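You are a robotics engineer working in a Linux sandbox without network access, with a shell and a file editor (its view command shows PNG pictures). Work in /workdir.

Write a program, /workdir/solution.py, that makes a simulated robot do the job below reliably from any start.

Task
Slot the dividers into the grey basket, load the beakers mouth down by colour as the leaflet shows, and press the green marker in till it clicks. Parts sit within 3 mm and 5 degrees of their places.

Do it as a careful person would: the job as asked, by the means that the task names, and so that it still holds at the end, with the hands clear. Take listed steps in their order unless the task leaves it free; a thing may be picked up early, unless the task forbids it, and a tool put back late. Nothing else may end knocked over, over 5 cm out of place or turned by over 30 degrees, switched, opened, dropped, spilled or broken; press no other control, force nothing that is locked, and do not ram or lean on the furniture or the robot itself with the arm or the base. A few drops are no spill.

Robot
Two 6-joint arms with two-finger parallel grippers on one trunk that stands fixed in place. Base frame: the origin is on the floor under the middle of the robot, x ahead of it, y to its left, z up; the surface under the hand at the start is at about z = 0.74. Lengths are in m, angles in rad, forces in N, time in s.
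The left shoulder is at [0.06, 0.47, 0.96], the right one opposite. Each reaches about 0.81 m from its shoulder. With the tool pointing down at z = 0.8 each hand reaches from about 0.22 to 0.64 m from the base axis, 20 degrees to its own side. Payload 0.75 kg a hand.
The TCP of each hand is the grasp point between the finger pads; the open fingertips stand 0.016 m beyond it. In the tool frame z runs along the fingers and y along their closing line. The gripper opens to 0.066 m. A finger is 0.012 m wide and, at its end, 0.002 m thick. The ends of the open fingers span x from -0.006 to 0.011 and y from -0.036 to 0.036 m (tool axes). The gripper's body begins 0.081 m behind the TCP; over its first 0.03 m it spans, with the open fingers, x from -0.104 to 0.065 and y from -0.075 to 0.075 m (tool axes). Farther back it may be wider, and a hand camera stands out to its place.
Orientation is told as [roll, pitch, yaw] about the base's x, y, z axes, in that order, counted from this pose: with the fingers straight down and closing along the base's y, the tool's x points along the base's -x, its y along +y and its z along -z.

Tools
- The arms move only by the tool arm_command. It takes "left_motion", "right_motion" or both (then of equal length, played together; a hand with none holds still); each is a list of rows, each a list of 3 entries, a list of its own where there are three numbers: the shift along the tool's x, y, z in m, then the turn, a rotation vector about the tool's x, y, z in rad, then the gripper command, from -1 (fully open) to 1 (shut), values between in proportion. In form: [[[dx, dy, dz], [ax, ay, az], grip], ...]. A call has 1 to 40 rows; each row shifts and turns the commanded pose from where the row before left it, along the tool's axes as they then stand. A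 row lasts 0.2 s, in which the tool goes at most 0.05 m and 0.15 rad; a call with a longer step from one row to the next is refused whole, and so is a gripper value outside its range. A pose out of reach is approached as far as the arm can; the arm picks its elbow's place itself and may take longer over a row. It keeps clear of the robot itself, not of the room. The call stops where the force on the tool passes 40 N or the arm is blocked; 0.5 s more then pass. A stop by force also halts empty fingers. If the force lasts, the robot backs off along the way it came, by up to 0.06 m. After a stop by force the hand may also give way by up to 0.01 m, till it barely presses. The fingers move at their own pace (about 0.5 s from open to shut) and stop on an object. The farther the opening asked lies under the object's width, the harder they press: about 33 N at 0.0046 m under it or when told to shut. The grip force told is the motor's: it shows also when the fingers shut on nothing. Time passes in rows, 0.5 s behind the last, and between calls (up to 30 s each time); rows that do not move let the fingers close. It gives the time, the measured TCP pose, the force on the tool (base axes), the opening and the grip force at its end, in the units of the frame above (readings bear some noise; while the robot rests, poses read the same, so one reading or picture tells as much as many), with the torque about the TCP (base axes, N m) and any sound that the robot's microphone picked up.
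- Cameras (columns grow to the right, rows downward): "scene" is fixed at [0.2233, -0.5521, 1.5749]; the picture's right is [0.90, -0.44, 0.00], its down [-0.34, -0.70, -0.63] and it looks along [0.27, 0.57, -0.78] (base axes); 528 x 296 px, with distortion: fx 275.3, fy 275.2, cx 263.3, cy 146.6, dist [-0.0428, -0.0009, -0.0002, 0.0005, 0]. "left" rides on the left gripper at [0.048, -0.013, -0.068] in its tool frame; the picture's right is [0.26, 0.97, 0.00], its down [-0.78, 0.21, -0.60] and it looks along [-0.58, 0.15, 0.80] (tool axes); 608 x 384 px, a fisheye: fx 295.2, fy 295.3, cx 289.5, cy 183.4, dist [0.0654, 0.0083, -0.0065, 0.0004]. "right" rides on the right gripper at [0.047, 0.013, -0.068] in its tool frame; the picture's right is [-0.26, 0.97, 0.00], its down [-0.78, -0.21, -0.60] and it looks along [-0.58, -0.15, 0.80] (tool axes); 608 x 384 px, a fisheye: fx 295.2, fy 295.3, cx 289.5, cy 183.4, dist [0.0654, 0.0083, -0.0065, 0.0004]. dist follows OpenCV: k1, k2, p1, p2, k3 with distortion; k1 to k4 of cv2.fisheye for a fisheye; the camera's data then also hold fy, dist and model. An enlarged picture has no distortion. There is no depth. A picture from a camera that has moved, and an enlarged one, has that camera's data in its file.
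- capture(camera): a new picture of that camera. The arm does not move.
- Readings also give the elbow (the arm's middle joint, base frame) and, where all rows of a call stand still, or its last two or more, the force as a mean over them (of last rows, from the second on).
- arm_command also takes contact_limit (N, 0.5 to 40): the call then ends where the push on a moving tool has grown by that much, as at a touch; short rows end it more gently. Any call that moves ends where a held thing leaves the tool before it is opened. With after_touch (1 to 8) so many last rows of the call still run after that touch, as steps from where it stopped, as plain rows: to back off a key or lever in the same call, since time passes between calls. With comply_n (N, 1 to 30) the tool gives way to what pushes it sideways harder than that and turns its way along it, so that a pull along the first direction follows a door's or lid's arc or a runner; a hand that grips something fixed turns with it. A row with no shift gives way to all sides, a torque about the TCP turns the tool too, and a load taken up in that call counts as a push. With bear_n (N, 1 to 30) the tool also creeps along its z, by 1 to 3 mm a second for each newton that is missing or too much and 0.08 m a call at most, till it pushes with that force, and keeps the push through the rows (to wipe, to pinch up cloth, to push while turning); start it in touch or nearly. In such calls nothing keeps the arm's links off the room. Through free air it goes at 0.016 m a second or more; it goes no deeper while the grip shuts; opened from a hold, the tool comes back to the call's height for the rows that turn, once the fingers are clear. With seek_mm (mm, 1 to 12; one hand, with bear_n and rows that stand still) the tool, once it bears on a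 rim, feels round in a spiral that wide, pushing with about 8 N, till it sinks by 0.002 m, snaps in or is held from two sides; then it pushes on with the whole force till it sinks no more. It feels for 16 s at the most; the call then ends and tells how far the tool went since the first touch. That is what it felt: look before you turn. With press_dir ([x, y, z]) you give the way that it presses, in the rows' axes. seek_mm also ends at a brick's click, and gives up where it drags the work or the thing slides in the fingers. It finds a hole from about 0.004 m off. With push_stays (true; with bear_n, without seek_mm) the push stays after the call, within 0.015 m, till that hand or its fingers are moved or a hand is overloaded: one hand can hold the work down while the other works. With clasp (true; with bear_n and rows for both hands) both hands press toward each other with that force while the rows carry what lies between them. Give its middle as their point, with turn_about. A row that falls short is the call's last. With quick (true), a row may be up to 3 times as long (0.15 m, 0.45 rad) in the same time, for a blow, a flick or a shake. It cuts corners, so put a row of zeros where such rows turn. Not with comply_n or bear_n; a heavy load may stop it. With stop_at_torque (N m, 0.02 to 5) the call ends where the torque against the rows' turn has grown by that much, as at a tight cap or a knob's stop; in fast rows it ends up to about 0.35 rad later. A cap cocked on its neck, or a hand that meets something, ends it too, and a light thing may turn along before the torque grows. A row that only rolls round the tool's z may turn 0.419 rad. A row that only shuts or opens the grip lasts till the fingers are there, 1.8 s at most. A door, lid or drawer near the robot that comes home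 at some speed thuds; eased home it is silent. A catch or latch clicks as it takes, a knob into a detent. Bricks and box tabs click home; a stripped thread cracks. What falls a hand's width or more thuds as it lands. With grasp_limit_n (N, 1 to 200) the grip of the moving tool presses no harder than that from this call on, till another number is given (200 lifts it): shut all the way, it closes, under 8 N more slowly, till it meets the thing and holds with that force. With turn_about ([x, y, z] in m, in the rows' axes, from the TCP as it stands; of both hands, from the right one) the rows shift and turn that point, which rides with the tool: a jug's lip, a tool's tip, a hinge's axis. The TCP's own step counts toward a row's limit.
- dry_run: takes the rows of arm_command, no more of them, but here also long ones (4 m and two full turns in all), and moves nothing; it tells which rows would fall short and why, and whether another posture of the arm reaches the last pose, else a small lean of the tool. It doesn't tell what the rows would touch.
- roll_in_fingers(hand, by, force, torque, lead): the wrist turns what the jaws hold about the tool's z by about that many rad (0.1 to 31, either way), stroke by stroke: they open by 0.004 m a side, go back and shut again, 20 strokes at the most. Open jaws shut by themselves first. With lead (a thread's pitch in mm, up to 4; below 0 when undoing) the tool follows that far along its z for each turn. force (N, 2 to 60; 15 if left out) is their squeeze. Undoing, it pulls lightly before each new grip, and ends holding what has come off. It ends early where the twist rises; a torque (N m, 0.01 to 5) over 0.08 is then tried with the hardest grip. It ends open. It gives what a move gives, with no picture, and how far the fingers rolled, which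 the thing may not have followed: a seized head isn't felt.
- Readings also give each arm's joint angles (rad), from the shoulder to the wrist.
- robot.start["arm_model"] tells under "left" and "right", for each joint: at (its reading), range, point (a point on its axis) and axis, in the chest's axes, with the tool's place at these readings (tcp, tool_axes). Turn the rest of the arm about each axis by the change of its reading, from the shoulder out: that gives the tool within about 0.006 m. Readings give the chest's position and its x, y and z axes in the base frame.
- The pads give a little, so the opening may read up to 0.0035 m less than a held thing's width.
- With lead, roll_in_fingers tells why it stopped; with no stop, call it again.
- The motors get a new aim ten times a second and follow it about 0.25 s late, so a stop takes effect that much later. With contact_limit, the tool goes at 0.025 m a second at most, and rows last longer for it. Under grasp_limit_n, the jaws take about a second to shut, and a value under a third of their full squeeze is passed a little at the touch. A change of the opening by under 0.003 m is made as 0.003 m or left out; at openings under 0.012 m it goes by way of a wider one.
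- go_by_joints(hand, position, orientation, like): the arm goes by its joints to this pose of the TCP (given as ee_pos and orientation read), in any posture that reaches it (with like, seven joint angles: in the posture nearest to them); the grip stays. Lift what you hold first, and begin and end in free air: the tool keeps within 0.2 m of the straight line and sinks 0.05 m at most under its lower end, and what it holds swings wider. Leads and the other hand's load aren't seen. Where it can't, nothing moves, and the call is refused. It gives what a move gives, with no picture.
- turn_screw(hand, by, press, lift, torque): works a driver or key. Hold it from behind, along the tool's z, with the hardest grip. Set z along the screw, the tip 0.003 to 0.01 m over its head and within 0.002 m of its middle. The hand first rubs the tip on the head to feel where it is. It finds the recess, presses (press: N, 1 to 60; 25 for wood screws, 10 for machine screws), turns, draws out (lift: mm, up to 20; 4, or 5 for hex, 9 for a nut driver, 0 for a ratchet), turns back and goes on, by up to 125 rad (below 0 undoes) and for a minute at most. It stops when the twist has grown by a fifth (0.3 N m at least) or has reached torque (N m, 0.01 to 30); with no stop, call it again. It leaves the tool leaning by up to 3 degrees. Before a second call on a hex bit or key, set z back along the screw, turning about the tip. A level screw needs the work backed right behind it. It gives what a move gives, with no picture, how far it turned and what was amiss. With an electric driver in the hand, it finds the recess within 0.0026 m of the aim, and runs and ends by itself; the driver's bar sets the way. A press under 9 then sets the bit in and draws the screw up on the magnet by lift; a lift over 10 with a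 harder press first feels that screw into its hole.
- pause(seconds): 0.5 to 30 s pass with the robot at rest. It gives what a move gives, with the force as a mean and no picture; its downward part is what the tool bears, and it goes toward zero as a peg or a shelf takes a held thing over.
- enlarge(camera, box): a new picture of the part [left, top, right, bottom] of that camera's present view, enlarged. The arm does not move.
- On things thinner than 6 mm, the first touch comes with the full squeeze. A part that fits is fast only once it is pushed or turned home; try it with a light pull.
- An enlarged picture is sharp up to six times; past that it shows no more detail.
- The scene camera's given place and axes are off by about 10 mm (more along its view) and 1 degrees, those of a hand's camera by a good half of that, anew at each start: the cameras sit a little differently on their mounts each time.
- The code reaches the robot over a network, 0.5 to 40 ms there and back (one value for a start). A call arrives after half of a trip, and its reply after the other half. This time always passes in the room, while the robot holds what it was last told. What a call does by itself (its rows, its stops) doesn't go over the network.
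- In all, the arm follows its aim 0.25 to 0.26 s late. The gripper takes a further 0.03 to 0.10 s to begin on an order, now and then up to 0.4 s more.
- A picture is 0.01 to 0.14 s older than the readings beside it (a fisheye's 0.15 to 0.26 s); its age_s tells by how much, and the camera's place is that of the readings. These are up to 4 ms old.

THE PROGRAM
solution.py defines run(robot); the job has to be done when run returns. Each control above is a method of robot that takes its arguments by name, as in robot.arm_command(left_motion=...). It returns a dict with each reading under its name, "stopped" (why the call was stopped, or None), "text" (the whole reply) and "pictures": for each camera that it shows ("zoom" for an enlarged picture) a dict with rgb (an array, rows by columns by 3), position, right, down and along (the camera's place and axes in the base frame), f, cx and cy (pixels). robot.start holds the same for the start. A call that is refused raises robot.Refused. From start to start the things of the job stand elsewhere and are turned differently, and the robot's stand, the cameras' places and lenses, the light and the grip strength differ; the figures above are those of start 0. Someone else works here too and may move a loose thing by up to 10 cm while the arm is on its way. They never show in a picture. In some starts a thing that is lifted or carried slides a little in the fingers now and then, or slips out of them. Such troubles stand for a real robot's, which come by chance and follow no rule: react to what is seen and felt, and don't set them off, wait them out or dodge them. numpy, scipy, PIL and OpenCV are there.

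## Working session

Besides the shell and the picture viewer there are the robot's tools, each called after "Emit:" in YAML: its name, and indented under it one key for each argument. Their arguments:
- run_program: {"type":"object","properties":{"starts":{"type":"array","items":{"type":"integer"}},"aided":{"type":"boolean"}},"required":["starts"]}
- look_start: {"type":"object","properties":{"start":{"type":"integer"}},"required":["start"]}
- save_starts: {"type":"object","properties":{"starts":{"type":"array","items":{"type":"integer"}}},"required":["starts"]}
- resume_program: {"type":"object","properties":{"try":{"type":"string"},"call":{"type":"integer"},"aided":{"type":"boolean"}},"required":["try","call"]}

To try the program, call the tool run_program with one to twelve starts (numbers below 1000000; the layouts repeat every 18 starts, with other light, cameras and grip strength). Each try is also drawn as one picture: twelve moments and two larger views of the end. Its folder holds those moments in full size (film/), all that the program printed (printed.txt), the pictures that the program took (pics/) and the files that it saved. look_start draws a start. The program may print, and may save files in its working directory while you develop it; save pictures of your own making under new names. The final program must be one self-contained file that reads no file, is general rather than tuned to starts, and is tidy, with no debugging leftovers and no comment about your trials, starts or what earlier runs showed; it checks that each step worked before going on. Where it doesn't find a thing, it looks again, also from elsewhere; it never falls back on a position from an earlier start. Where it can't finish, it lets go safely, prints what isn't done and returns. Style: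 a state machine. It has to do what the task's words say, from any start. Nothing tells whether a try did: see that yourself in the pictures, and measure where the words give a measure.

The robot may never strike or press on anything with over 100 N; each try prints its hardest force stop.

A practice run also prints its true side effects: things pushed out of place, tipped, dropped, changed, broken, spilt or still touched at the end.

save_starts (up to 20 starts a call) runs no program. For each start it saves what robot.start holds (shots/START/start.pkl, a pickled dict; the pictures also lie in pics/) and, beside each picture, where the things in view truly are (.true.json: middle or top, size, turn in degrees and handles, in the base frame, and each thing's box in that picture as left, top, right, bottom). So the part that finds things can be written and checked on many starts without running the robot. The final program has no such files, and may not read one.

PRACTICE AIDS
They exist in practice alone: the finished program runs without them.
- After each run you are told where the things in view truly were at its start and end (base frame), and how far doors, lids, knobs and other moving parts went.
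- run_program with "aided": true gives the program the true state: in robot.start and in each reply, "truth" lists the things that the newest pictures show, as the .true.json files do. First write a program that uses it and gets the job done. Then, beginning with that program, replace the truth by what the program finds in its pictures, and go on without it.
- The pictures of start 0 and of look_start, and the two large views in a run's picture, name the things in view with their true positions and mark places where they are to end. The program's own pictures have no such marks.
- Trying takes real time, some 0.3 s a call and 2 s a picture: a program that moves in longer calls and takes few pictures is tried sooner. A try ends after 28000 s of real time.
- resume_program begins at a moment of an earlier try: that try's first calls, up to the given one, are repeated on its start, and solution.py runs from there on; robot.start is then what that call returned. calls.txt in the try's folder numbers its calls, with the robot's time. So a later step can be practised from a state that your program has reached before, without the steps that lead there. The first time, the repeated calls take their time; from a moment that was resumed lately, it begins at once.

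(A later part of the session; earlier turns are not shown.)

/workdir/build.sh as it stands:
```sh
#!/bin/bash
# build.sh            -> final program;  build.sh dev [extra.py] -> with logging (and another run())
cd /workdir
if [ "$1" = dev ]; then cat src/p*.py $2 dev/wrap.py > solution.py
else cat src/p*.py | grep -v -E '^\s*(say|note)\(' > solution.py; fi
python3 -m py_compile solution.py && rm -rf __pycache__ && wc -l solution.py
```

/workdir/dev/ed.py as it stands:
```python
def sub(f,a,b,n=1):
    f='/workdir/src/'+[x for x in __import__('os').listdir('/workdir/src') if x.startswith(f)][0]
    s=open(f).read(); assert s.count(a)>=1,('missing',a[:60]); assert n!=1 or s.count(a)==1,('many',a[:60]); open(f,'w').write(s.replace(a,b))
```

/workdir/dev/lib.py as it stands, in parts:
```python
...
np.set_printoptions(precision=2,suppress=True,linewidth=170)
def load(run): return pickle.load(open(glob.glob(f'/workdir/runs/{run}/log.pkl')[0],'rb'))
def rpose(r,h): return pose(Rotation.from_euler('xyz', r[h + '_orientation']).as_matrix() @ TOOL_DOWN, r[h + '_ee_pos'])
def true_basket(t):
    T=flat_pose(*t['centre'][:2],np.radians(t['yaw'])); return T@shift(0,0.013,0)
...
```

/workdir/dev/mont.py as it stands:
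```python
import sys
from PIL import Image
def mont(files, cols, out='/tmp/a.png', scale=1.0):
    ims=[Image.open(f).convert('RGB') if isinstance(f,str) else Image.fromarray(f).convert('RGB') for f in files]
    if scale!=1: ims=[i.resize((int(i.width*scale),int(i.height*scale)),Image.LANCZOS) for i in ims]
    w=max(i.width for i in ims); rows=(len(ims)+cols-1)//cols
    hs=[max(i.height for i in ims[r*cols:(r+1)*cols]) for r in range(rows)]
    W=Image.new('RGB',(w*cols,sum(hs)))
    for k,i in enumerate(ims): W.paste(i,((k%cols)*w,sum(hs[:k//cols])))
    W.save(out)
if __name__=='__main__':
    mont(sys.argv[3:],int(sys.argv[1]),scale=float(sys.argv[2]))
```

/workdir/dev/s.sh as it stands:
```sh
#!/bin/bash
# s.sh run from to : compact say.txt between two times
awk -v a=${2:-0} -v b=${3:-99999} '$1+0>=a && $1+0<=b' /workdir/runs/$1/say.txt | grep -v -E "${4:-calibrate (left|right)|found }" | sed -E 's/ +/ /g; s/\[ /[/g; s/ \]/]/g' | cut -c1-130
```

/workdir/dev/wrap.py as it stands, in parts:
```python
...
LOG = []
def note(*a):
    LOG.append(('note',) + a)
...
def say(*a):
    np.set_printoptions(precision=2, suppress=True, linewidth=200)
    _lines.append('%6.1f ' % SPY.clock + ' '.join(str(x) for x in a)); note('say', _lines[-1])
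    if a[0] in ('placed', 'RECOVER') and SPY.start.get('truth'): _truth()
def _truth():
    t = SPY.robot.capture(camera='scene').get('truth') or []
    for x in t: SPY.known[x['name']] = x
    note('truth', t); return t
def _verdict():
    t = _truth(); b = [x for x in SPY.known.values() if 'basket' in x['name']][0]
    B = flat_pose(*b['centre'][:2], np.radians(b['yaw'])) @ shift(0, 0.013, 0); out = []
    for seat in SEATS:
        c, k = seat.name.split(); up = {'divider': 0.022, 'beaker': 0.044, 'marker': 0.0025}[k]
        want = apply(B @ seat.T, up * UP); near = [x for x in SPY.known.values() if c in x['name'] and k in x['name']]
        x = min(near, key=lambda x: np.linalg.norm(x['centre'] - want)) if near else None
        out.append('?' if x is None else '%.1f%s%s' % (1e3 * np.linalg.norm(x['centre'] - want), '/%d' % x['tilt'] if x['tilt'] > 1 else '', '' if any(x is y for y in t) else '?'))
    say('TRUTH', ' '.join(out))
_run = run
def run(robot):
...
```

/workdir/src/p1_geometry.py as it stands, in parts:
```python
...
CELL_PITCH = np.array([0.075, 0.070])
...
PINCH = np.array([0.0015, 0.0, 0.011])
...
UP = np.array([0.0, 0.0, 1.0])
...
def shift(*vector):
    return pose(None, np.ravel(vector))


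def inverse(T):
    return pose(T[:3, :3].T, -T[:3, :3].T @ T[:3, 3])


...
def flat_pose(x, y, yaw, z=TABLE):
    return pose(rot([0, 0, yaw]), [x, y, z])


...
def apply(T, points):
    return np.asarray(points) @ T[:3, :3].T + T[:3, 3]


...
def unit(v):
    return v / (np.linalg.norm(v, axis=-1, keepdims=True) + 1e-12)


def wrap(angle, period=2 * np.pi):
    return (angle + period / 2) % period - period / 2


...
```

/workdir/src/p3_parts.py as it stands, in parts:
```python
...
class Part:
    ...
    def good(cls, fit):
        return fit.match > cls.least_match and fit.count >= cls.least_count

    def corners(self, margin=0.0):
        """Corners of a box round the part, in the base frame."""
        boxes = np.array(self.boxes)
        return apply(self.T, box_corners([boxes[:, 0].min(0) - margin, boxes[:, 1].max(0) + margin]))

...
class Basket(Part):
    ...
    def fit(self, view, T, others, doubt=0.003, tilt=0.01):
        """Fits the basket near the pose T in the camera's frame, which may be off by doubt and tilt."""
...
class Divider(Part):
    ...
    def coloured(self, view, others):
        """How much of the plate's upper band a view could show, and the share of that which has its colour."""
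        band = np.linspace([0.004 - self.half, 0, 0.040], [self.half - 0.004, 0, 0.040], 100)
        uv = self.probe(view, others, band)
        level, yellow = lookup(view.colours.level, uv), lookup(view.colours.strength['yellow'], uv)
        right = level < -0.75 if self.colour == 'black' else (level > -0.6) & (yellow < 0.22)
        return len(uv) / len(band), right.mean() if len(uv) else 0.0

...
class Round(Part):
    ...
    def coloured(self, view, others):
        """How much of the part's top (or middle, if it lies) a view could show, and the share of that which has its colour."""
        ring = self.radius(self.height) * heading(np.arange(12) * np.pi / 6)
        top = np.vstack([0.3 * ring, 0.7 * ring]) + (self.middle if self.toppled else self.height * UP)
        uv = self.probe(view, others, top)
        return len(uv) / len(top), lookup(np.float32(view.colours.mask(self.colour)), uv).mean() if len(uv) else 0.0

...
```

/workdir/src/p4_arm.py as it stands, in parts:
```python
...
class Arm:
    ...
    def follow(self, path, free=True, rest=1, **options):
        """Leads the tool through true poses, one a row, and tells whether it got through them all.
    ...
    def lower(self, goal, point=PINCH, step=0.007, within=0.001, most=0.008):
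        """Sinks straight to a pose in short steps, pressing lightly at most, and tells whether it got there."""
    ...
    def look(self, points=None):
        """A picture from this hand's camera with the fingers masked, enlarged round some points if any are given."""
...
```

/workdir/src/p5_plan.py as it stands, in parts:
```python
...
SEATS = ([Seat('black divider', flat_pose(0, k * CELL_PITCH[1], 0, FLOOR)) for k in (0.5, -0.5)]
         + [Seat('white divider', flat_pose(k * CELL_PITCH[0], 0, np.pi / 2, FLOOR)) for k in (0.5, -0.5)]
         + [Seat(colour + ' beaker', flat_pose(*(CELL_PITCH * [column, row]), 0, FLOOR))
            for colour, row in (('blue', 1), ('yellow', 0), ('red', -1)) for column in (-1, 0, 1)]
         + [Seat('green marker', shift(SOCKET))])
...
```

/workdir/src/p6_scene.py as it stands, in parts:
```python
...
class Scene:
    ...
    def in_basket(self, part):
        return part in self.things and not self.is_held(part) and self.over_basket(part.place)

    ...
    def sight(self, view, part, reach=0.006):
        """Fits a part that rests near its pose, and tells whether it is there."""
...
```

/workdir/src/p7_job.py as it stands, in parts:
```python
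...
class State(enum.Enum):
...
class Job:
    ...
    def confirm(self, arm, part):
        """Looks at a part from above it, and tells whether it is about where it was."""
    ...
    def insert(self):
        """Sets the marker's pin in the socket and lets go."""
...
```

```bash
cd /workdir; for s in 56 65; do t=$(grep "move .* green marker" runs/023_start$s/say.txt | head -1 | awk '{print $1}'); dev/s.sh 023_start$s $t 3000 "sight|settle|basket (left|right) 0.[7-9]" | cut -c1-130; echo; done
```

```text
1464.1 CHOOSE
1464.1 move left green marker from [359.41 322.06 754.] to [434.63 -36.37 792.] final tilt -0.35
1464.1 PICK
1478.2 gap 20.5 [0.71 0.65 0.2 1.52 -0.88 4.7]
1479.8 INSERT
1494.2 basket left 0.00 0 [0. 0. 0. 0. 0. 0.]
1495.4 basket right 0.59 168 [2.38 1.3 -0.88 -1.19 0.6 -3.65]
1498.1 held left 0.86 130 [-0.51 -0.02 0.58 8.22 4.81 0.]
1502.4 basket left 0.00 0 [0. 0. 0. 0. 0. 0.]
1503.5 basket right 0.66 146 [2.53 0.8 -0.71 -0.92 1.11 -5.35]
1506.2 held left 0.98 143 [-0. -0.01 0.06 1.6 -2.69 0.]
1517.0 held left 0.98 146 [-0. 0.01 0.03 1.18 2.41 -0.]
1517.0 in [-1.18 2.85 -9.88 7.32 7.36 -6.75] [-2.6 -1.71 9.92]
1521.7 basket left 0.00 0 [0. 0. 0. 0. 0. 0.]
1522.8 basket right 0.69 155 [1.79 1.07 -1.36 -1.21 0.65 -6.77]
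1525.5 held left 0.98 144 [0.01 0. -0.01 1.43 -0.23 0.]
1537.5 held left 0.98 147 [-0.01 0.01 -0. 2.49 1.33 0.]
1537.5 in [-1.37 1.97 -10.02 11.47 5.29 1.73] [-1.68 -1.68 10.02]
1542.4 basket left 0.00 0 [0. 0. 0. 0. 0. 0.]
1543.6 basket right 0.62 138 [1.79 0.49 0.23 -0.67 0.35 -6.07]
1546.4 held left 0.98 145 [-0.01 -0.02 0.09 -1.12 -5.21 -0.]
1553.7 held left 0.98 144 [0.02 -0. 0.05 -2.91 -15.89 -0.]
1553.7 in [-0.75 2.17 -9.73 12.21 2.57 4.28] [-1.63 -1.24 9.78]
1555.4 TROUBLE the marker does not go into its socket
1555.4 RECOVER
1567.3 CHOOSE
1567.3 INSERT
1584.5 basket left 0.00 0 [0. 0. 0. 0. 0. 0.]
1585.6 basket right 0.69 183 [0. 0.37 -1.11 -0.2 -1.05 1.93]
1588.2 held left 0.98 153 [0.18 -0.05 -6.09 -1.22 6.87 -0.07]
1593.3 basket left 0.00 0 [0. 0. 0. 0. 0. 0.]
1595.6 held left 0.98 155 [0.02 -0.01 -0. -2.44 -1.52 0.]
1602.6 held left 0.99 160 [0.05 -0.03 0.34 8.74 -12.78 0.]
1602.6 in [0.54 0.09 -8.3 2.71 4.95 -5.9] [0.11 0.67 8.64]
1607.3 basket left 0.00 0 [0. 0. 0. 0. 0. 0.]
1609.6 held left 0.97 169 [-0. 0.03 -0.03 6.95 2.52 -0.]
1616.6 held left 0.97 140 [0.14 -0.01 0.46 5.77 -86.06 -0.]
1616.6 in [0.87 1.69 -4.62 7.82 2.37 -4.11] [0.07 0.62 5.13]
1621.0 PRESS
1639.0 socket 0.75 130 [0.62 -1.24 4.26]
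1652.2 push 6 [-0.28 -0.7 -0.01 -6.9 7.24 2.89] [2.6, 3.8, 9.3]
1653.7 push 10 [0.3 -0.82 -0. -8.47 8.48 1.64] [1.7, 2.4, 12.7]
1655.3 push 14 [0.62 -0.78 0.18 -6.15 6.6 1.84] [4.1, 6.9, 18.6]
1656.8 push 18 [1.02 -0.68 0.57 -6.18 6.6 1.72] [4.7, 7.8, 21.3]
1658.3 [right heard: snap]
1658.3 push 22 [2.38 0.29 5.06 -4.79 -1.5 -2.68] [0.7, 3.4, 20.6]
1663.2 basket right 0.69 83 [-0.42 -3.42 0.11 -1.95 0.89 -10.08]
1665.8 socket 0.65 125 [-0.23 -0.04 -0.19]
1665.8 placed green marker [0] [-0. -0. -0.]
1665.8 CHOOSE
1665.8 INSPECT
1692.9 CHOOSE
1692.9 FINISH
1697.4 TRUTH 69.6 0.4 0.9/180 74.4/180 1.0/180 75.4/180 150.4/180 75.2/180 0.7/180 74.8/180 151.6/180 76.6/180 1.8/180 0.9
1697.4 wall 951

1284.6 CHOOSE
1284.6 move left green marker from [319.66 210.33 754.] to [373.54 30.76 792.] final tilt 0.00
1284.6 PICK
1304.2 gap 20.400000000000002 [0.46 0.13 0.32 -3.97 0. -0.9]
1305.7 INSERT
1317.7 held left 0.96 153 [0.29 0.54 -2.31 -5.6 -1.29 -0.]
1324.1 held left 0.78 128 [-0.46 -0. 0.81 8.4 0.73 -0.]
1332.8 held left 0.77 128 [0.02 0.01 -0. 1.1 1.53 0.]
1332.8 in [-0.77 1.74 -9.82 3.61 2.54 -2.66] [1.64 -0.91 9.81]
1339.5 held left 0.90 132 [0.14 0.02 -0.34 1.51 69.09 0.]
1349.2 held left 0.84 121 [-0.1 -0.02 0.2 -0.2 -1.21 0.]
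1349.2 in [-0.92 2.76 -7.97 13.07 7.73 -3.22] [2.31 -1.68 8.17]
1356.8 held left 0.85 121 [0.01 0. -0.03 -0.33 1.07 0.]
1365.5 held left 0.80 118 [-0.05 -0.01 0.17 -1.65 -17.69 -0.]
1365.5 in [-0.82 0.53 -5.52 5.56 3.62 -1.01] [1.29 0.02 5.7]
1369.8 PRESS
1381.2 socket 0.78 175 [-0.22 -0.21 5.54]
1390.1 push 6 [-0.37 -1.03 -0.36 -3.07 1.13 -0.43] [-1.2, 2.5, 5.9]
1391.6 push 10 [-1.16 -0.97 1.08 0.23 3.65 -1.92] [3.5, -2.5, 12.9]
1393.1 push 14 [-1.09 -0.74 1.98 0.74 6.01 -3.69] [4.8, -5.8, 17.8]
1394.6 [left_ heard: snap]
1394.6 push 18 [0.75 -1.18 5.71 -5.85 -2.68 -4.96] [0.6, 1.6, 15.7]
1399.6 socket 0.71 144 [-0.1 0.17 -0.45]
1399.6 placed green marker [0] [-0. 0. -0.]
1399.6 CHOOSE
1399.6 INSPECT
1432.5 CHOOSE
1432.5 FINISH
1436.9 TRUTH 0.4 70.1 0.5/180 74.7/180 74.1/180 1.4/180 75.9/180 74.0/180 1.4/180 76.0/180 0.9/180 74.2/180 149.2/180 0.9
1436.9 wall 782
```

```bash
cd /workdir; ls runs | sed 's/_start.*//' | uniq -c | tr '\n' ' '; echo; for d in runs/01[7-9]* runs/02*; do python3 - $d <<'E'
import sys,re
L=open(sys.argv[1]+'/say.txt').read().split('\n'); st=None; n=0; tilt=None; seen=[]; res=[]
for l in L:
    w=l.split()
    if len(w)==2 and w[1].isupper(): st=w[1]
    if 'move' in l and 'green marker' in l: tilt=w[2][0]+w[-1]
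    if st=='INSERT' and len(w)>1 and w[1]=='in': res.append(l.split('] [')[-1].rstrip(']').split())
    if st=='INSERT' and len(w)>1 and w[1]=='basket': seen.append(w[2][0]+w[4])
print(sys.argv[1][5:],tilt,len(res),' '.join('(%.1f,%.1f,%.1f)'%tuple(map(float,r)) for r in res if len(r)==3),' '.join(seen[:4]))
E
done
```

```text
      1 002      12 003       1 004       1 005       4 006       1 007       1 008       1 009       1 010       1 011       6 012       1 013       1 014       1 015       1 016       2 017       6 018       4 019      12 020      11 021       6 022       6 023 
017_start0 None 0  
017_start1 None 0  
018_start0 l0.00 0  
018_start1 l-0.35 0  
018_start2 r0.10 0  
018_start3 l0.25 0  
018_start5 l0.00 0  
018_start9 None 0  
019_start11 l0.00 1  l578 l537
019_start2 l0.25 2  l399 l319 l323
019_start3 l0.25 1  l150 l213
019_start6 l0.00 1  l453 l324
020_start36 l0.00 1  l117 l100
020_start37 l-0.40 1  l92 l76
020_start38 r0.00 1  l25 l0 r178 l0
020_start39 l0.25 1  l62 l65 l54
020_start40 None 0  
020_start41 l0.00 1  l141 l74
020_start42 l0.00 1  l133 l78
020_start43 l0.00 1  l102 l102 l70 l70
020_start44 l0.00 1  l136 l75
020_start45 None 0  
020_start46 None 0  
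020_start47 None 0  
021_start38 l-0.40 1 (-0.5,-0.6,4.4) l0 r171 r240 l0
021_start43 l0.00 2 (2.4,0.7,9.9) (1.5,-0.3,4.0) l96 l106 l67 l71
021_start45 l0.00 1 (1.3,1.0,6.0) l118 l65
021_start46 l0.00 1 (1.1,-1.2,5.6) l147 l83
021_start47 l0.00 1 (0.6,-0.1,4.4) l120 l116 l81
021_start48 l0.00 1 (0.6,-0.3,5.8) l133 l144 l72
021_start49 l0.00 1 (0.8,0.3,4.7) l127 l128 l80
021_start50 l0.00 1 (1.3,-0.3,5.5) l125 l125 l75
021_start51 l-0.30 2 (-1.9,-1.5,9.8) (-0.9,-0.9,6.7) l0 r199 r289 l0
021_start52 None 0  
021_start53 None 0  
022_start54 None 0  
022_start55 None 0  
022_start56 None 0  
022_start58 None 0  
022_start61 None 0  
022_start62 l0.00 1 (1.3,-0.6,5.8) l119 l119 l74 l71
023_start55 None 0  
023_start56 l-0.35 5 (-2.6,-1.7,9.9) (-1.7,-1.7,10.0) (-1.6,-1.2,9.8) (0.1,0.7,8.6) (0.1,0.6,5.1) l0 r168 r253 l0
023_start58 l0.00 1 (0.9,1.6,4.9) l100 l56
023_start61 l0.00 1 (0.9,0.1,5.3) l170 l87
023_start63 l0.00 1 (1.0,0.6,6.3) l137 l70
023_start65 l0.00 3 (1.6,-0.9,9.8) (2.3,-1.7,8.2) (1.3,0.0,5.7) l160 l87 l83 l95
```

```bash
cd /workdir; ls runs/023_start56 runs/023_start56/film; cat dev/sum.py; ls runs/023_start56/pics | tail -5; du -sh runs; df -h /workdir | tail -1
```

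```text
runs/023_start56:
calls.txt
film
film.png
log.pkl
pics
printed.txt
say.txt
solution.py

runs/023_start56/film:
00_0s.png
01_78s.png
02_167s.png
03_257s.png
04_467s.png
05_645s.png
06_828s.png
07_1003s.png
08_1273s.png
09_1452s.png
10_1638s.png
11_1697s.png
import sys,re,glob
for run in sys.argv[1:]:
  for d in sorted(glob.glob(f'/workdir/runs/{run}*')):
    out=[];cur=None;ins=0
    for l in open(d+'/say.txt'):
        l=re.sub(r'\s+',' ',l).replace('[ ','[').replace(' ]',']').strip(); w=l.split()
        if len(w)<2 or not re.match(r'[\d.]+$',w[0]): continue
        t=int(float(w[0]))
        if w[1]=='move':
            n={'black':'K','white':'W','blue':'b','yellow':'y','red':'r','green':'M','basket':'B'}[w[3]]
            out.append(' %s%s%s%d'%('' if 'final' in w or n=='B' else '^' if 'cell' in w else '~',n,w[2][0].upper(),round(float(w[-1])*57.3))); ins=0
        elif w[1]=='in': ins+=1
        elif w[1]=='placed':
            m=re.search(r'\[([\d.]+)',l); out.append('%s%s%s'%('x%d'%ins if ins>1 else '','=%.1f'%float(m[1]) if m else '','!' if m and w[-1]=='False' else ''))
        elif w[1]=='TROUBLE': out.append(' <%d %s>'%(t,' '.join(w[2:]).replace('the ','')[:34]))
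        elif w[1]=='gone': out.append(' (%d gone %s)'%(t,w[2]))
        elif w[1] in('SCAN','INSPECT','FINISH'): out.append(' %s@%d'%(w[1][:2],t))
        elif 'heard' in l and 'snap' not in l: out.append(' (%d %s)'%(t,re.search(r'heard: ([\w, ]+)',l)[1]))
        elif w[1] in('wall','TRUTH'): out.append(' '+l)
    s=''.join(out); s=re.sub(r'( \S+)(\1){2,}',lambda m:m[1]+'*%d'%(len(m[0])//len(m[1])),s)
    print(d.split('/')[-1],s[:1100]); print()
984_scene.png
989_right.json
989_right.png
991_zoom.json
991_zoom.png
7.7G	runs
/dev/vda        252G  9.3G   72G  12% /
```

```bash
cd /workdir; for r in 023_start63 021_start46 021_start51; do t=$(grep "missed the basket" runs/$r/say.txt | head -1 | awk '{print int($1)}'); dev/s.sh $r $((t-25)) $((t+45)) "sight" | cut -c1-140; echo; done; grep -h -A6 "move .* basket" runs/02[0-3]*/say.txt | grep gap | awk '{print $3}' | sort -n | cut -c1-4 | uniq -c | tr '\n' ';'
```

```text
 183.3 read stand 0.95 ['black', 'white', 'black', 'white']
 190.1 socket 0.43 19 [0.14 0.03 -6.]
 190.1 found green marker [444.37 290.68 754.]
 190.1 CHOOSE
 190.1 move left basket from [525.59 31.57 740.] to [495.89 61.26 740.] tilt 0.00
 190.1 PICK
 197.7 basket left 0.84 565 [-0.26 0.34 -0.23 -2.4 1.72 0.84]
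 199.6 settle 0 [-0.68 0.52 0.36]
 207.4 settle 7 [-1.22 1.05 -3.22]
 208.4 gap 0.0 [-1.42 0.68 -3.24 3. 7.24 -0.96]
 208.4 TROUBLE the left hand has missed the basket
 208.4 RECOVER
 217.4 basket left 0.25 401 [-4.25 2.84 2.06 2.34 -3.88 -4.56]
 218.6 basket left 0.22 270 [3.17 1.25 -0.62 1.96 -2.89 -10.88] closer
 221.6 hunt basket 0.87 1095 ['0.18 192', '0.51 793', '0.38 358', '0.38 514', '0.87 1094', '0.87 1095', '0.38 367', '0.38 557', '0
 221.6 basket left 0.87 1094 [0.01 0.01 0.42 -2.1 -0.11 -0.18]
 221.6 CHOOSE
 221.6 move left basket from [599.55 91.87 740.] to [557.43 92.29 740.] tilt 0.00
 221.6 PICK
 232.2 basket left 0.84 815 [-0.36 0.39 0.22 -2.3 0.58 1.28]
 234.1 settle 0 [0.1 -0.28 -0.66]
 239.4 settle 4 [0.2 0.61 1.1]
 240.3 gap 6.7 [-0.11 0.54 1.09 2.53 -1.59 3.94]
 240.3 DRAG

 172.9 socket 0.19 24 [0.03 -0.01 0.35]
 176.6 socket 0.64 41 [-0.18 0.03 -6.53]
 176.6 CHOOSE
 176.6 move left basket from [552.45 47.22 740.] to [522.75 76.92 740.] tilt 0.00
 176.6 PICK
 184.4 basket left 0.86 600 [-0.55 0.55 0. 3.26 3.68 2.8]
 187.2 settle 1 [-0.28 1.38 -0.23]
 191.6 settle 3 [-0.12 0.61 0.26]
 192.5 gap 0.0 [-0.32 0.51 0.06 -2.31 -1.48 1.52]
 192.5 TROUBLE the left hand has missed the basket
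 192.5 RECOVER
 202.7 basket left 0.14 132 [3.49 2.69 -1.54 0.9 0.48 -5.06]
 203.9 basket left 0.18 230 [-7.76 -19.63 0.35 0.21 0.3 97.04] closer
 206.8 hunt basket 0.89 876 ['0.45 596', '0.57 719', '0.53 345', '0.57 544', '0.89 876', '0.89 876', '0.30 241', '0.57 550', '0.52
 206.8 basket left 0.90 876 [-0.03 0.01 -0.16 2.85 1.14 -0.86]
 206.8 CHOOSE
 206.8 move left black divider from [531.78 370.03 746.] to [528.28 128.29 746.] final tilt 0.05
 206.8 PICK
 218.5 stand 0.75 9 [4.53 3.6 0.03 0. -0.09 -0.08]
 221.3 settle 1 [-0.39 0.85 0.37]
 227.3 settle 5 [-0.55 -0.23 -0.47]
 228.3 gap 3.0 [-0.22 -0.32 -0.75 -0.57 -4.76 3.34]
 229.8 SLOT

 166.1 read stand 0.95 ['black', 'white', 'black', 'white']
 166.1 CHOOSE
 166.1 move left basket from [523.34 77.91 740.] to [484.53 93.98 740.] tilt 0.00
 166.1 PICK
 176.9 basket left 0.90 709 [-0.14 0.8 -0.21 0.65 0.39 1.13]
 178.8 settle 0 [-0.1 1.2 -4.05]
 183.1 settle 3 [0.38 0.29 1.38]
 184.0 gap 0.0 [-0.13 0.63 1.08 -2.69 0.05 -1.83]
 184.0 TROUBLE the left hand has missed the basket
 184.0 RECOVER
 193.2 basket left 0.17 254 [-4.47 0.34 0.77 0.34 0.73 -1.8]
 194.3 basket left 0.36 624 [-6.7 14.68 0.02 0.58 1.39 -1.58] closer
 197.7 hunt basket 0.91 893 ['0.34 556', '0.43 637', '0.91 893', '0.91 892', '0.39 256', '0.63 575', '0.18 145', '0.23 211', '0.17
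 197.7 basket left 0.91 893 [-0. -0. -0.14 -0.72 -1.16 -0.16]
 197.7 CHOOSE
 197.7 move left black divider from [620.36 361.8 746.] to [454.74 28.72 746.] final tilt 0.10
 197.7 PICK
 207.6 stand 0.80 8 [0.23 -0. -0.01 0.04 -0.02 1.67]
 209.5 settle 0 [-0.36 0.83 -3.87]
 214.7 settle 4 [-0.48 0.22 0.62]
 215.6 gap 2.7 [-0.47 0.46 0.45 1.56 3.83 -1.03]
 217.2 SLOT

      3 0.0;     13 6.6;     11 6.7;      9 6.8;      2 6.89;      1 29.6;
```

```bash
cd /workdir/dev; cat > t_e.py <<'E'
# t_e.py runs... : true error of every beaker set in a cell, in the hand's level frame (along tool x, across)
from lib import *
rows=[]
for d in sum((sorted(glob.glob(f'/workdir/runs/{r}*')) for r in sys.argv[1:]),[]):
    log=pickle.load(open(d+'/log.pkl','rb')); B=None; pend=None; held=None; mv=None
    for e in log:
        if e[0]=='note' and e[1]=='say':
            w=e[2].replace('[',' ').replace(']',' ').split()
            if w[1]=='move': mv=w
            if w[1]=='down' and mv and mv[4]=='beaker' and ('final' in mv or 'cell' in mv): pend=dict(t=float(w[0]),side=mv[2],tilt=float(mv[-1]),miss=np.array(w[2:8],float),q=lastq[mv[2]],held=held)
            if w[1]=='held': held=np.array(w[5:11],float)
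            if w[1]=='placed' and pend and 'true' in pend:
                pend['meas']=float(w[4]); pend['run']=d.split('/')[-1]; rows.append(pend); pend=None
        if e[0]=='call':
            lastq={s:rpose(e[3],s) for s in('left','right')}
        if e[0]=='view' and e[5]:
            for t in e[5]:
                if 'basket' in t['name']: B=true_basket(t)
            if pend and B is not None and e[4]['clock']>pend['t']:
                tool=pend['q']; c=[t for t in e[5] if t['name'].endswith('beaker') and np.hypot(*(t['centre'][:2]-tool[:2,3]))<0.04]
                if c:
                    p=apply(inverse(B),c[0]['centre'])[:2]; err=p-np.round(p/CELL_PITCH)*CELL_PITCH; w=B[:2,:2]@err
                    y=unit(tool[:2,1]); x=np.array([y[1],-y[0]]); pend['true']=1e3*np.array([w@x,w@y]); pend['base']=1e3*w; pend['xy']=(x,y)
pickle.dump(rows,open('/tmp/rows.pkl','wb'))
for side in('left','right'):
  for lo,hi in((-1,0.12),(0.12,0.32),(0.32,0.47),(0.47,1.1)):
    R=[r for r in rows if r['side']==side and lo<=r['tilt']<hi]
    if not R: continue
    T=np.array([r['true'] for r in R]); n=np.linalg.norm(T,axis=1); M=np.array([r['meas'] for r in R])
    print(side,lo,hi,len(R),'mean',T.mean(0),'sd',T.std(0),'norm mean %.2f max %.2f'%(n.mean(),n.max()),'meas mean %.2f  >1.9: %d'%(M.mean(),(M>2.1).sum()),'meas-true sd %.2f'%(M-n).std())
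for r in rows:
    if r['meas']>2.1 or np.linalg.norm(r['true'])>2.3: print(r['run'],r['t'],r['side'],r['tilt'],'true',r['true'],'meas',r['meas'],'miss',r['miss'][:3],'held',r['held'][:5])
E
python3 t_e.py 021 022 023
```

```text
left -1 0.12 46 mean [-0.02 -0.28] sd [1.05 1.02] norm mean 1.26 max 3.38 meas mean 1.25  >1.9: 9 meas-true sd 0.57
left 0.12 0.32 24 mean [0.46 0.05] sd [1.26 0.85] norm mean 1.20 max 5.00 meas mean 1.53  >1.9: 3 meas-true sd 0.37
left 0.32 0.47 20 mean [0.25 0.6 ] sd [1.07 0.8 ] norm mean 1.32 max 2.54 meas mean 1.53  >1.9: 6 meas-true sd 0.63
left 0.47 1.1 8 mean [0.05 0.25] sd [0.49 0.71] norm mean 0.88 max 1.15 meas mean 1.46  >1.9: 1 meas-true sd 0.50
right -1 0.12 24 mean [ 0.38 -0.22] sd [0.87 0.74] norm mean 1.13 max 1.91 meas mean 1.13  >1.9: 0 meas-true sd 0.34
right 0.12 0.32 32 mean [ 0.23 -0.56] sd [1.01 0.7 ] norm mean 1.12 max 3.64 meas mean 1.37  >1.9: 4 meas-true sd 0.57
right 0.32 0.47 24 mean [ 0.42 -0.56] sd [0.81 1.14] norm mean 1.29 max 4.74 meas mean 1.73  >1.9: 5 meas-true sd 0.49
right 0.47 1.1 20 mean [ 0.4  -0.14] sd [1.32 1.17] norm mean 1.52 max 4.84 meas mean 1.77  >1.9: 5 meas-true sd 0.72
021_start38 590.4 left 0.05 true [-2.88  0.25] meas 2.33 miss [-0.07 -0.03 -0.51] held [ 0.04  0.02 -0.02 -0.6   0.39]
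021_start38 820.4 left 0.3 true [-1.02  2.21] meas 1.92 miss [-0.29 -0.01 -0.97] held [ 0.59  0.17 -0.15 -2.95 10.95]
021_start38 1116.6 right 0.4 true [ 2.79 -0.49] meas 3.46 miss [-0.99  0.09 -3.57] held [-0.06  0.02  0.06 -0.46 -0.74]
021_start43 839.3 left 0.45 true [2.2  1.27] meas 2.77 miss [-0.35 -0.24  0.29] held [-0.2  -0.07  0.01  1.16 -4.87]
021_start43 1001.9 left 0.0 true [ 0.48 -3.02] meas 2.18 miss [ 0.49  1.11 -0.04] held [-0.2  -0.14 -0.13  2.08 -3.1 ]
021_start43 1060.4 right 0.2 true [-0.24 -2.2 ] meas 2.45 miss [-0.64  0.53  0.84] held [-0.6  -0.06  0.22  0.31 -8.32]
021_start43 1161.4 right 0.5 true [ 1.07 -1.71] meas 2.13 miss [-0.18 -0.57 -0.05] held [ 0.23  0.11  0.04 -3.8   8.02]
021_start46 779.6 left 0.4 true [ 1.2  -0.77] meas 2.33 miss [ 0.29  0.55 -0.41] held [ 0.19  0.03 -0.18  0.62 -1.01]
021_start46 840.7 left 0.45 true [ 1.9  -0.03] meas 2.24 miss [-0.64  0.16 -0.12] held [-0.09  0.03 -0.03  0.78 -7.75]
021_start46 958.2 left 0.0 true [-1.88  0.09] meas 2.34 miss [ 1.75 -1.78  0.42] held [-0.01  0.02 -0.39 -0.   -0.81]
021_start46 1171.1 right 0.55 true [1.19 0.17] meas 2.5 miss [-1.37 -0.33 -0.16] held [0.07 0.03 0.03 0.88 4.51]
021_start47 631.0 left 0.3 true [ 4.82 -1.34] meas 5.66 miss [-0.    0.56 -1.41] held [ 0.3   0.05 -0.09 -0.35  5.48]
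021_start47 684.4 left 0.3 true [ 2.8  -0.39] meas 3.33 miss [-0.19  0.3  -0.91] held [ 0.07  0.01 -0.02  1.03 -0.46]
021_start47 946.0 left 0.05 true [1.37 1.17] meas 2.4 miss [-0.33  0.13 -0.41] held [-0.05 -0.01 -0.01  0.23 -0.82]
021_start48 1054.0 right 0.45 true [ 1.31 -0.54] meas 2.25 miss [-0.23  0.6   0.3 ] held [ 0.16 -0.04 -0.03  0.71  2.13]
021_start49 970.3 left 0.55 true [ 0.58 -0.61] meas 2.32 miss [-1.25  0.76 -1.12] held [ 0.03 -0.09  0.03  1.18  0.71]
021_start51 826.2 right 0.55 true [ 4.65 -1.35] meas 6.48 miss [-0.42 -0.36 -0.6 ] held [-1.26  0.44  0.3  -8.31 -3.08]
021_start51 876.7 left 0.0 true [ 1.54 -3.01] meas 2.68 miss [ 0.08  0.45 -0.06] held [-0.31  0.08  0.16 -1.39 -4.61]
021_start51 1087.9 right 0.5 true [ 0.45 -2.15] meas 2.36 miss [-0.19  0.15  0.88] held [-0.62 -0.03  0.14  1.67 -3.27]
021_start51 1142.3 left 0.0 true [1.33 0.12] meas 2.41 miss [-0.67  0.04 -0.72] held [-0.19  0.03  0.13 -1.34 -3.25]
021_start51 1246.1 right 0.3 true [ 2.96 -2.12] meas 4.26 miss [-1.45 -1.29  0.36] held [ 0.78  0.22 -0.48 -0.67 11.78]
021_start51 1292.5 left 0.0 true [ 1.53 -1.45] meas 2.58 miss [-0.33  0.21 -0.99] held [-0.2   0.06  0.16 -1.42 -2.47]
021_start51 1449.2 right 0.3 true [ 1.68 -0.17] meas 2.17 miss [-0.21 -0.33 -0.81] held [ 0.28 -0.11 -0.09  1.47  3.95]
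021_start51 1498.8 left 0.15 true [1.98 0.95] meas 2.39 miss [-0.29  0.07 -0.91] held [ 0.25  0.06 -0.17 -1.21  3.21]
021_start53 597.7 right 0.45 true [ 1.22 -4.58] meas 5.23 miss [-2.28 -2.83 -6.9 ] held [ 0.27 -0.05  1.14 -1.67  0.6 ]
022_start62 608.4 left 0.1 true [-1.21  1.97] meas 1.83 miss [-0.12  0.27 -0.87] held [-0.39 -0.43 -0.21  7.1  -5.59]
023_start55 1364.0 right 0.3 true [ 2.47 -0.43] meas 2.61 miss [-0.33  0.58  1.44] held [ 0.16 -0.03 -0.08  0.67  3.01]
023_start56 816.3 left 0.45 true [1.75 1.67] meas 2.16 miss [-0.67  0.28 -0.97] held [ 0.22  0.58 -0.03  7.44  3.71]
023_start58 890.5 left 0.05 true [1.15 1.4 ] meas 2.22 miss [-0.01  0.24 -0.06] held [-0.19 -0.01  0.05 -0.69 -2.96]
023_start58 1340.5 left 0.05 true [ 3.02 -1.15] meas 3.43 miss [-2.13  2.35 -4.22] held [-0.3  -0.1  -0.21  0.9  -4.77]
023_start58 1449.6 left 0.45 true [1.05 0.83] meas 2.49 miss [ 0.19 -0.22  0.32] held [ 0.13  0.02  0.    0.32 -0.68]
023_start61 865.0 left 0.45 true [ 0.51 -0.2 ] meas 2.12 miss [0.16 0.68 0.2 ] held [ 0.08 -0.    0.01  2.37 -4.9 ]
023_start61 1259.5 right 0.5 true [ 0.57 -3.05] meas 3.11 miss [-0.44  0.42  0.73] held [-0.43  0.14  0.16 -0.57  0.84]
023_start61 1704.5 right 0.45 true [ 0.84 -1.16] meas 2.2 miss [-0.33  0.23 -0.33] held [ 0.26 -0.04 -0.15 -0.28  1.81]
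023_start65 926.2 right 0.4 true [ 0.56 -0.87] meas 2.48 miss [-0.46 -0.12 -0.41] held [ 0.2  -0.05 -0.1  -4.04 -0.68]
```

```bash
cd /workdir; grep -H "has left the" runs/01[2-9]*/say.txt runs/02*/say.txt | sed 's/runs.//; s/.say.txt//' | cut -c1-100; cat dev/slides.py | head -30; python3 dev/slides.py 020 021 023 2>/dev/null | cut -c1-150 | head -40
```

```text
016_start0: 808.9 TROUBLE the blue beaker has left the right hand
018_start0: 665.3 TROUBLE the blue beaker has left the left hand
020_start42:1024.6 TROUBLE the red beaker has left the left hand
020_start44: 897.8 TROUBLE the yellow beaker has left the right hand
020_start47:1748.6 TROUBLE the blue beaker has left the right hand
021_start47: 714.2 TROUBLE the blue beaker has left the left hand
021_start52: 513.9 TROUBLE the blue beaker has left the right hand
021_start53: 680.3 TROUBLE the blue beaker has left the right hand
023_start55:1108.5 TROUBLE the red beaker has left the right hand
023_start61: 892.9 TROUBLE the blue beaker has left the left hand
023_start63:1607.5 TROUBLE the red beaker has left the right hand
import re,sys,glob
for pat in sys.argv[1:]:
  for d in sorted(glob.glob(f'/workdir/runs/{pat}_start*')):
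    try: L=open(d+'/say.txt').read().split('\n')
    except: continue
    part=None; out=[]; contact=False; t0=0; held=0
    for l in L:
        w=l.split()
        if len(w)<2: continue
        try: t=float(w[0])
        except: continue
        if w[1]=='move': part=w[3][0]+w[4][0]; 
        if w[1]=='gap': t0=t; contact=False
        if w[1] in('in','down'): contact=True
        if w[1] in ('CHECK','PRESS'): held+=t-t0
        if w[1]=='held' and not contact and float(w[3])>0.5:
            v=[float(x) for x in re.search(r'\[(.*)\]',l).group(1).split()]
            if abs(v[0])>3.5 or abs(v[2])>3.5 or abs(v[4])>40: out.append(f'{part}@{t:.0f}+{t-t0:.0f}({v[0]:.0f},{v[2]:.0f},{v[4]*0.0573:.0f}d)')
        if 'has left' in l and 'TROUBLE' in l: out.append(f'SLIP {part}@{t:.0f}+{t-t0:.0f}')
    print(d.split('/')[-1],'held %.0f'%held,' '.join(out))
020_start36 held 615 gm@1336+20(0,-0,3d)
020_start37 held 1032 
020_start38 held 745 bb@754+14(0,-4,1d) gm@1460+26(0,-4,-0d)
020_start39 held 596 
020_start40 held 417 bb@553+12(-4,-1,-1d) bb@639+98(0,-6,-2d) bb@673+132(1,-4,-4d)
020_start41 held 611 
020_start42 held 558 SLIP rb@1025+2 rb@1111+13(-0,-6,-0d)
020_start43 held 1260 gm@2063+255(1,-0,4d)
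020_start44 held 645 SLIP yb@898+3 yb@1112+13(0,-5,0d) gm@1367+19(0,-0,4d)
020_start45 held 121 
020_start46 held 212 
020_start47 held 624 wd@512+100(-1,-6,1d) wd@670+258(-2,-5,3d) bb@868+8(-1,-15,-0d) SLIP bb@1749+712
021_start38 held 637 
021_start43 held 712 
021_start45 held 548 
021_start46 held 702 wd@465+17(4,2,1d)
021_start47 held 617 SLIP bb@714+4 rb@1274+16(-1,-5,0d) gm@1380+15(0,-4,0d)
021_start48 held 529 wd@380+17(-1,-5,0d) bb@574+14(-1,4,-1d)
021_start49 held 643 
021_start50 held 592 
021_start51 held 783 
021_start52 held 180 SLIP bb@514+3
021_start53 held 268 bb@576+14(2,-20,-2d) bb@578+16(-0,-14,-3d) SLIP bb@680+3
023_start55 held 574 bb@734+14(2,-5,2d) SLIP rb@1108+2 rb@1479+13(-1,-4,0d)
023_start56 held 756 rb@1302+12(-5,-18,1d)
023_start58 held 618 bb@512+12(-1,0,-2d) yb@878+13(0,-7,-0d)
023_start61 held 728 wd@378+20(-0,-7,1d) SLIP bb@893+2 bb@1582+18(0,-6,1d) yb@1737+9(1,-7,1d)
023_start63 held 721 bd@362+17(1,-5,1d) bb@772+13(5,-9,3d) bb@774+14(1,-9,0d) bb@833+20(-4,1,-1d) yb@1205+9(1,4,-0d) SLIP rb@1608+4
023_start65 held 620 yb@909+12(-0,-7,-4d)
```

```bash
cd /workdir; cp -r src /tmp/src_023; cat > /tmp/e.py <<'E'
import sys; sys.path.insert(0,'/workdir/dev')
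from ed import sub
sub('p6','''    def sight(self, view, part, reach=0.006):
        """Fits a part that rests near its pose, and tells whether it is there."""''','''    def sight(self, view, part, reach=0.006, lenience=0.0):
        """Fits a part that rests near its pose, and tells whether it is there."""''')
sub('p6','''        there = part.good(fit) and part.coloured(view, self.parts)[1] > 0.6''','''        there = part.good(fit, lenience) and part.coloured(view, self.parts)[1] > 0.6''')
sub('p3','''    def good(cls, fit):
        return fit.match > cls.least_match and''','''    def good(cls, fit, lenience=0.0):
        return fit.match > cls.least_match - lenience and''')
sub('p7','''            there = part in scene.things and (scene.sight(scene.look(arm, part.corners(0.012)), part) or part.toppled)
''','''            shade = 0.15 * scene.in_basket(part)
            there = part in scene.things and (scene.sight(scene.look(arm, part.corners(0.012)), part, 0.009, shade) or part.toppled)
''')
sub('p7','''        if not self.confirm(arm, part):
            return State.CHOOSE
''','''        if not self.confirm(arm, part):
            arm.mishaps.append(goal)
            return State.CHOOSE
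''')
sub('p4','''    def lower(self, goal, point=PINCH, step=0.007, within=0.001, most=0.008):
        """Sinks straight to a pose in short steps, pressing lightly at most, and tells whether it got there."""
        extra = 0.0
        for _ in range(40):
            height = -self.miss(goal, point)[2]
            if height < within:
                return True
            wanted = max(height - step, 0)
            if extra > most or not self.follow([shift(0, 0, wanted - extra) @ goal], free=False):
                break
''','''    def lower(self, goal, point=PINCH, step=0.007, most=0.008, steer=0.0):
        """Sinks straight to a pose in short steps, pressing lightly at most; each step takes back a share steer of the drift."""
        extra, aside = 0.0, np.zeros(2)
        for _ in range(40):
            miss = self.miss(goal, point)
            wanted, aside = max(-miss[2] - step, 0), np.clip(aside + steer * miss[:2], -0.003, 0.003)
            if miss[2] > -0.001 or extra > most or not self.follow([shift(*aside, wanted - extra) @ goal], free=False):
                break
''')
sub('p4','''-0.002, 0.003), -0.002)
        return False
''','''-0.002, 0.003), -0.002)
''')
sub('p7','''pin, 0.003, most=0.005)''','''pin, 0.003, 0.005, 0.7)''')
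sub('p6','''        for view, _ in sights: note('part', beaker.name, beaker.T, beaker.T, view.pose, view.q)
''','''        note('part', beaker.name, beaker.T, beaker.T, sights[-1][0].pose)
''')
E
python3 /tmp/e.py; grep -n "\.lower(" src/*.py | grep -v name.lower
python3 - <<'E'
s=open('/workdir/dev/wrap.py').read()
a=s.index('def _truth():'); b=s.index('_run = run')
s=s[:a]+'''def _truth():
    t = SPY.robot.capture(camera='scene').get('truth') or []
    note('truth', t); return t
def _verdict():
    t = _truth(); old = [x for e in LOG[::-1] if e[0] == 'view' and e[5] for x in e[5]][:400]
    b = [x for x in t + old if 'basket' in x['name']][0]
    B = flat_pose(*b['centre'][:2], np.radians(b['yaw'])) @ shift(0, 0.013, 0); out = []
    for seat in SEATS:
        c, k = seat.name.split(); up = {'divider': 0.022, 'beaker': 0.044, 'marker': 0.0025}[k]
        want = apply(B @ seat.T, up * UP); x = next((x for x in t + old if c in x['name'] and k in x['name'] and np.linalg.norm(x['centre'] - want) < 0.02), None)
        tilt = x and min(x['tilt'], 180 - x['tilt'])
        out.append('?' if x is None else '%.1f%s%s' % (1e3 * np.linalg.norm(x['centre'] - want), '/%d' % tilt if tilt > 1 else '', '' if any(x is y for y in t) else 'o'))
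    say('TRUTH', ' '.join(out))
'''+s[b:]
open('/workdir/dev/wrap.py','w').write(s)
E
./build.sh dev; cat src/p2*.py | sed -n 1,140p
```

```text
src/p7_job.py:305:        arm.lower(goal, step=0.004)
src/p7_job.py:323:            arm.lower(arm.above(goal, entry - 0.018), middle, 0.005)
src/p7_job.py:326:                arm.lower(goal, middle)
src/p7_job.py:366:            arm.lower(arm.above(goal, MARKER_STROKE - 0.002), pin, 0.003, 0.005, 0.7)
src/p7_job.py:397:        arm.lower(goal, tip, 0.003, most=0.004)
src/p7_job.py:491:            arm.lower(arm.above(goal, 0))
2827 solution.py
# ----------------------------------------------------------------------------------------------
# Pictures and edge models
# ----------------------------------------------------------------------------------------------

def lookup(image, uv):
    """Interpolated values of an image at any array of pixel positions."""
    flat = np.float32(uv).reshape(-1, 2)
    count = len(flat)
    grid = np.zeros((-(-count // 1024) * 1024 + 1024, 2), np.float32)
    grid[:count] = flat
    values = cv2.remap(image, grid.reshape(-1, 1024, 2), None, cv2.INTER_LINEAR, borderMode=cv2.BORDER_REPLICATE)
    return values.reshape((-1,) + image.shape[2:])[:count].reshape(uv.shape[:-1] + image.shape[2:])


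class View:
    """A picture, its lens, the camera's pose and a mask of the pixels that are not to be used."""

    def __init__(self, picture):
        self.rgb = picture['rgb']
        self.size = np.array(self.rgb.shape[1::-1])
        self.focal = np.array([picture['f'], picture.get('fy', picture['f'])])
        self.centre = np.array([picture['cx'], picture['cy']])
        self.lens = picture.get('model')
        self.dist = picture.get('dist')
        axes = np.transpose([picture['right'], picture['down'], picture['along']])
        self.pose = pose(Rotation.from_matrix(axes).as_matrix(), picture['position'])
        self.log_rgb = np.log(cv2.GaussianBlur(np.float32(self.rgb), (0, 0), 0.7) + 8)
        self.grey = np.log(cv2.GaussianBlur(np.float32(self.rgb).mean(2), (0, 0), 0.7) + 15)
        self.blocked, self.height_doubt = np.zeros(self.rgb.shape[:2], np.uint8), 0.0025

    def colours(self):
        return Colours(self)

    def _stretch(self, t):
        k, t2 = self.dist, t * t
        if self.lens == 'fisheye':
            return 1 + t2 * (k[0] + t2 * (k[1] + t2 * (k[2] + t2 * k[3])))
        return 1 + np.minimum(t2, 2) * (k[0] + np.minimum(t2, 2) * k[1]) if self.lens else 1

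    def project(self, points):
        """Pixels of points given in the camera's frame."""
        r = np.hypot(points[..., 0], points[..., 1]) + 1e-12
        if self.lens == 'fisheye':
            t = np.minimum(np.arctan2(r, points[..., 2]), 1.8)
        else:
            t = r / np.maximum(points[..., 2], 1e-4)
        return points[..., :2] * (t * self._stretch(t) / r)[..., None] * self.focal + self.centre

    def rays(self, uv):
        """Unit directions of pixels, in the camera's frame."""
        xy = (np.asarray(uv, float) - self.centre) / self.focal
        r = np.linalg.norm(xy, axis=-1, keepdims=True) + 1e-12
        t = r
        for _ in range(8):
            t = r / self._stretch(t)
        angle = t if self.lens == 'fisheye' else np.arctan(t)
        return np.concatenate([xy / r * np.sin(angle), np.cos(angle)], -1)

    def pixels_of(self, points):
        """Pixels of points given in the base frame."""
        return self.project(apply(inverse(self.pose), points))

    def ground(self, uv, z):
        """Where pixels meet the level plane at height z, in the base frame."""
        rays = self.rays(uv) @ self.pose[:3, :3].T
        return self.pose[:3, 3] + rays * ((z - self.pose[2, 3]) / np.minimum(rays[..., 2:], -1e-3))

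    def overlooks(self, point, steepness=0.4):
        """Whether a point is near enough, and seen steeply enough, for the view to be trusted about it."""
        way = self.pose[:3, 3] - point
        return np.linalg.norm(way) < min(0.55, way[2] / steepness)

    def inside(self, uv, margin=4):
        return np.all((uv >= margin) & (uv < self.size - 1 - margin), -1)

    def usable(self, uv):
        return self.inside(uv) & (lookup(self.blocked, uv) == 0)

    def outline(self, points):
        """Mask of the convex hull of points given in the camera's frame."""
        i, j = np.triu_indices(len(points), 1)
        steps = np.linspace(0, 1, 9)[:, None, None]
        dense = (points[i] + steps * (points[j] - points[i])).reshape(-1, 3)
        dense = dense[dense[:, 2] > 0.003]
        mask = np.zeros_like(self.blocked)
        if len(dense) > 2:
            cv2.fillConvexPoly(mask, cv2.convexHull(np.int32(np.clip(self.project(dense), -4000, 4000))), 255)
        return mask

    def block(self, mask, margin=4):
        disc = cv2.getStructuringElement(cv2.MORPH_ELLIPSE, (2 * margin + 1,) * 2)
        self.blocked |= cv2.dilate(np.uint8(mask > 0) * 255, disc)


class Edges:
    """Sample points on the edges of a part, in its own frame.

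    Each has a direction, the normal of the face that must look at the camera (or zeros), the way to
    its brighter side (or zeros) and a weight for telling the right match from a wrong one.
    """

    def __init__(self, rows=None):
        self.rows = np.zeros((0, 13)) if rows is None else rows

    point = property(lambda self: self.rows[:, 0:3])
    along = property(lambda self: self.rows[:, 3:6])
    face = property(lambda self: self.rows[:, 6:9])
    bright = property(lambda self: self.rows[:, 9:12])
    weight = property(lambda self: self.rows[:, 12])

    def __len__(self):
        return len(self.rows)

    def __getitem__(self, index):
        return Edges(self.rows[index])

    def __add__(self, other):
        return Edges(np.vstack([self.rows, other.rows]))

    def moved(self, T):
        turned = [v @ T[:3, :3].T for v in (self.along, self.face, self.bright)]
        return Edges(np.column_stack([apply(T, self.point), *turned, self.weight]))

    def line(self, a, b, step, face=(0, 0, 0), bright=(0, 0, 0), weight=1.0):
        a, b = np.array(a, float), np.array(b, float)
        count = max(1, round(np.linalg.norm(b - a) / step))
        points = a + (np.arange(count)[:, None] + 0.5) / count * (b - a)
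        rest = np.tile(np.r_[unit(b - a), face, bright, weight], (count, 1))
        self.rows = np.vstack([self.rows, np.hstack([points, rest])])

    def add(self, points, along, bright=(0, 0, 0), weight=1.0):
        rows = np.zeros((len(points), 13))
        rows[:, 0:3], rows[:, 3:6], rows[:, 9:12], rows[:, 12] = points, along, bright, weight
        self.rows = np.vstack([self.rows, rows])

    def rectangle(self, centre, u, v, step, face, outside=0, weight=1.0):
        """Sides of centre +-u +-v; outside is 1 if the outside is the brighter, -1 if the darker."""
        centre, u, v = (np.array(x, float) for x in (centre, u, v))
        for out, side in ((u, v), (-u, v), (v, u), (-v, u)):
```

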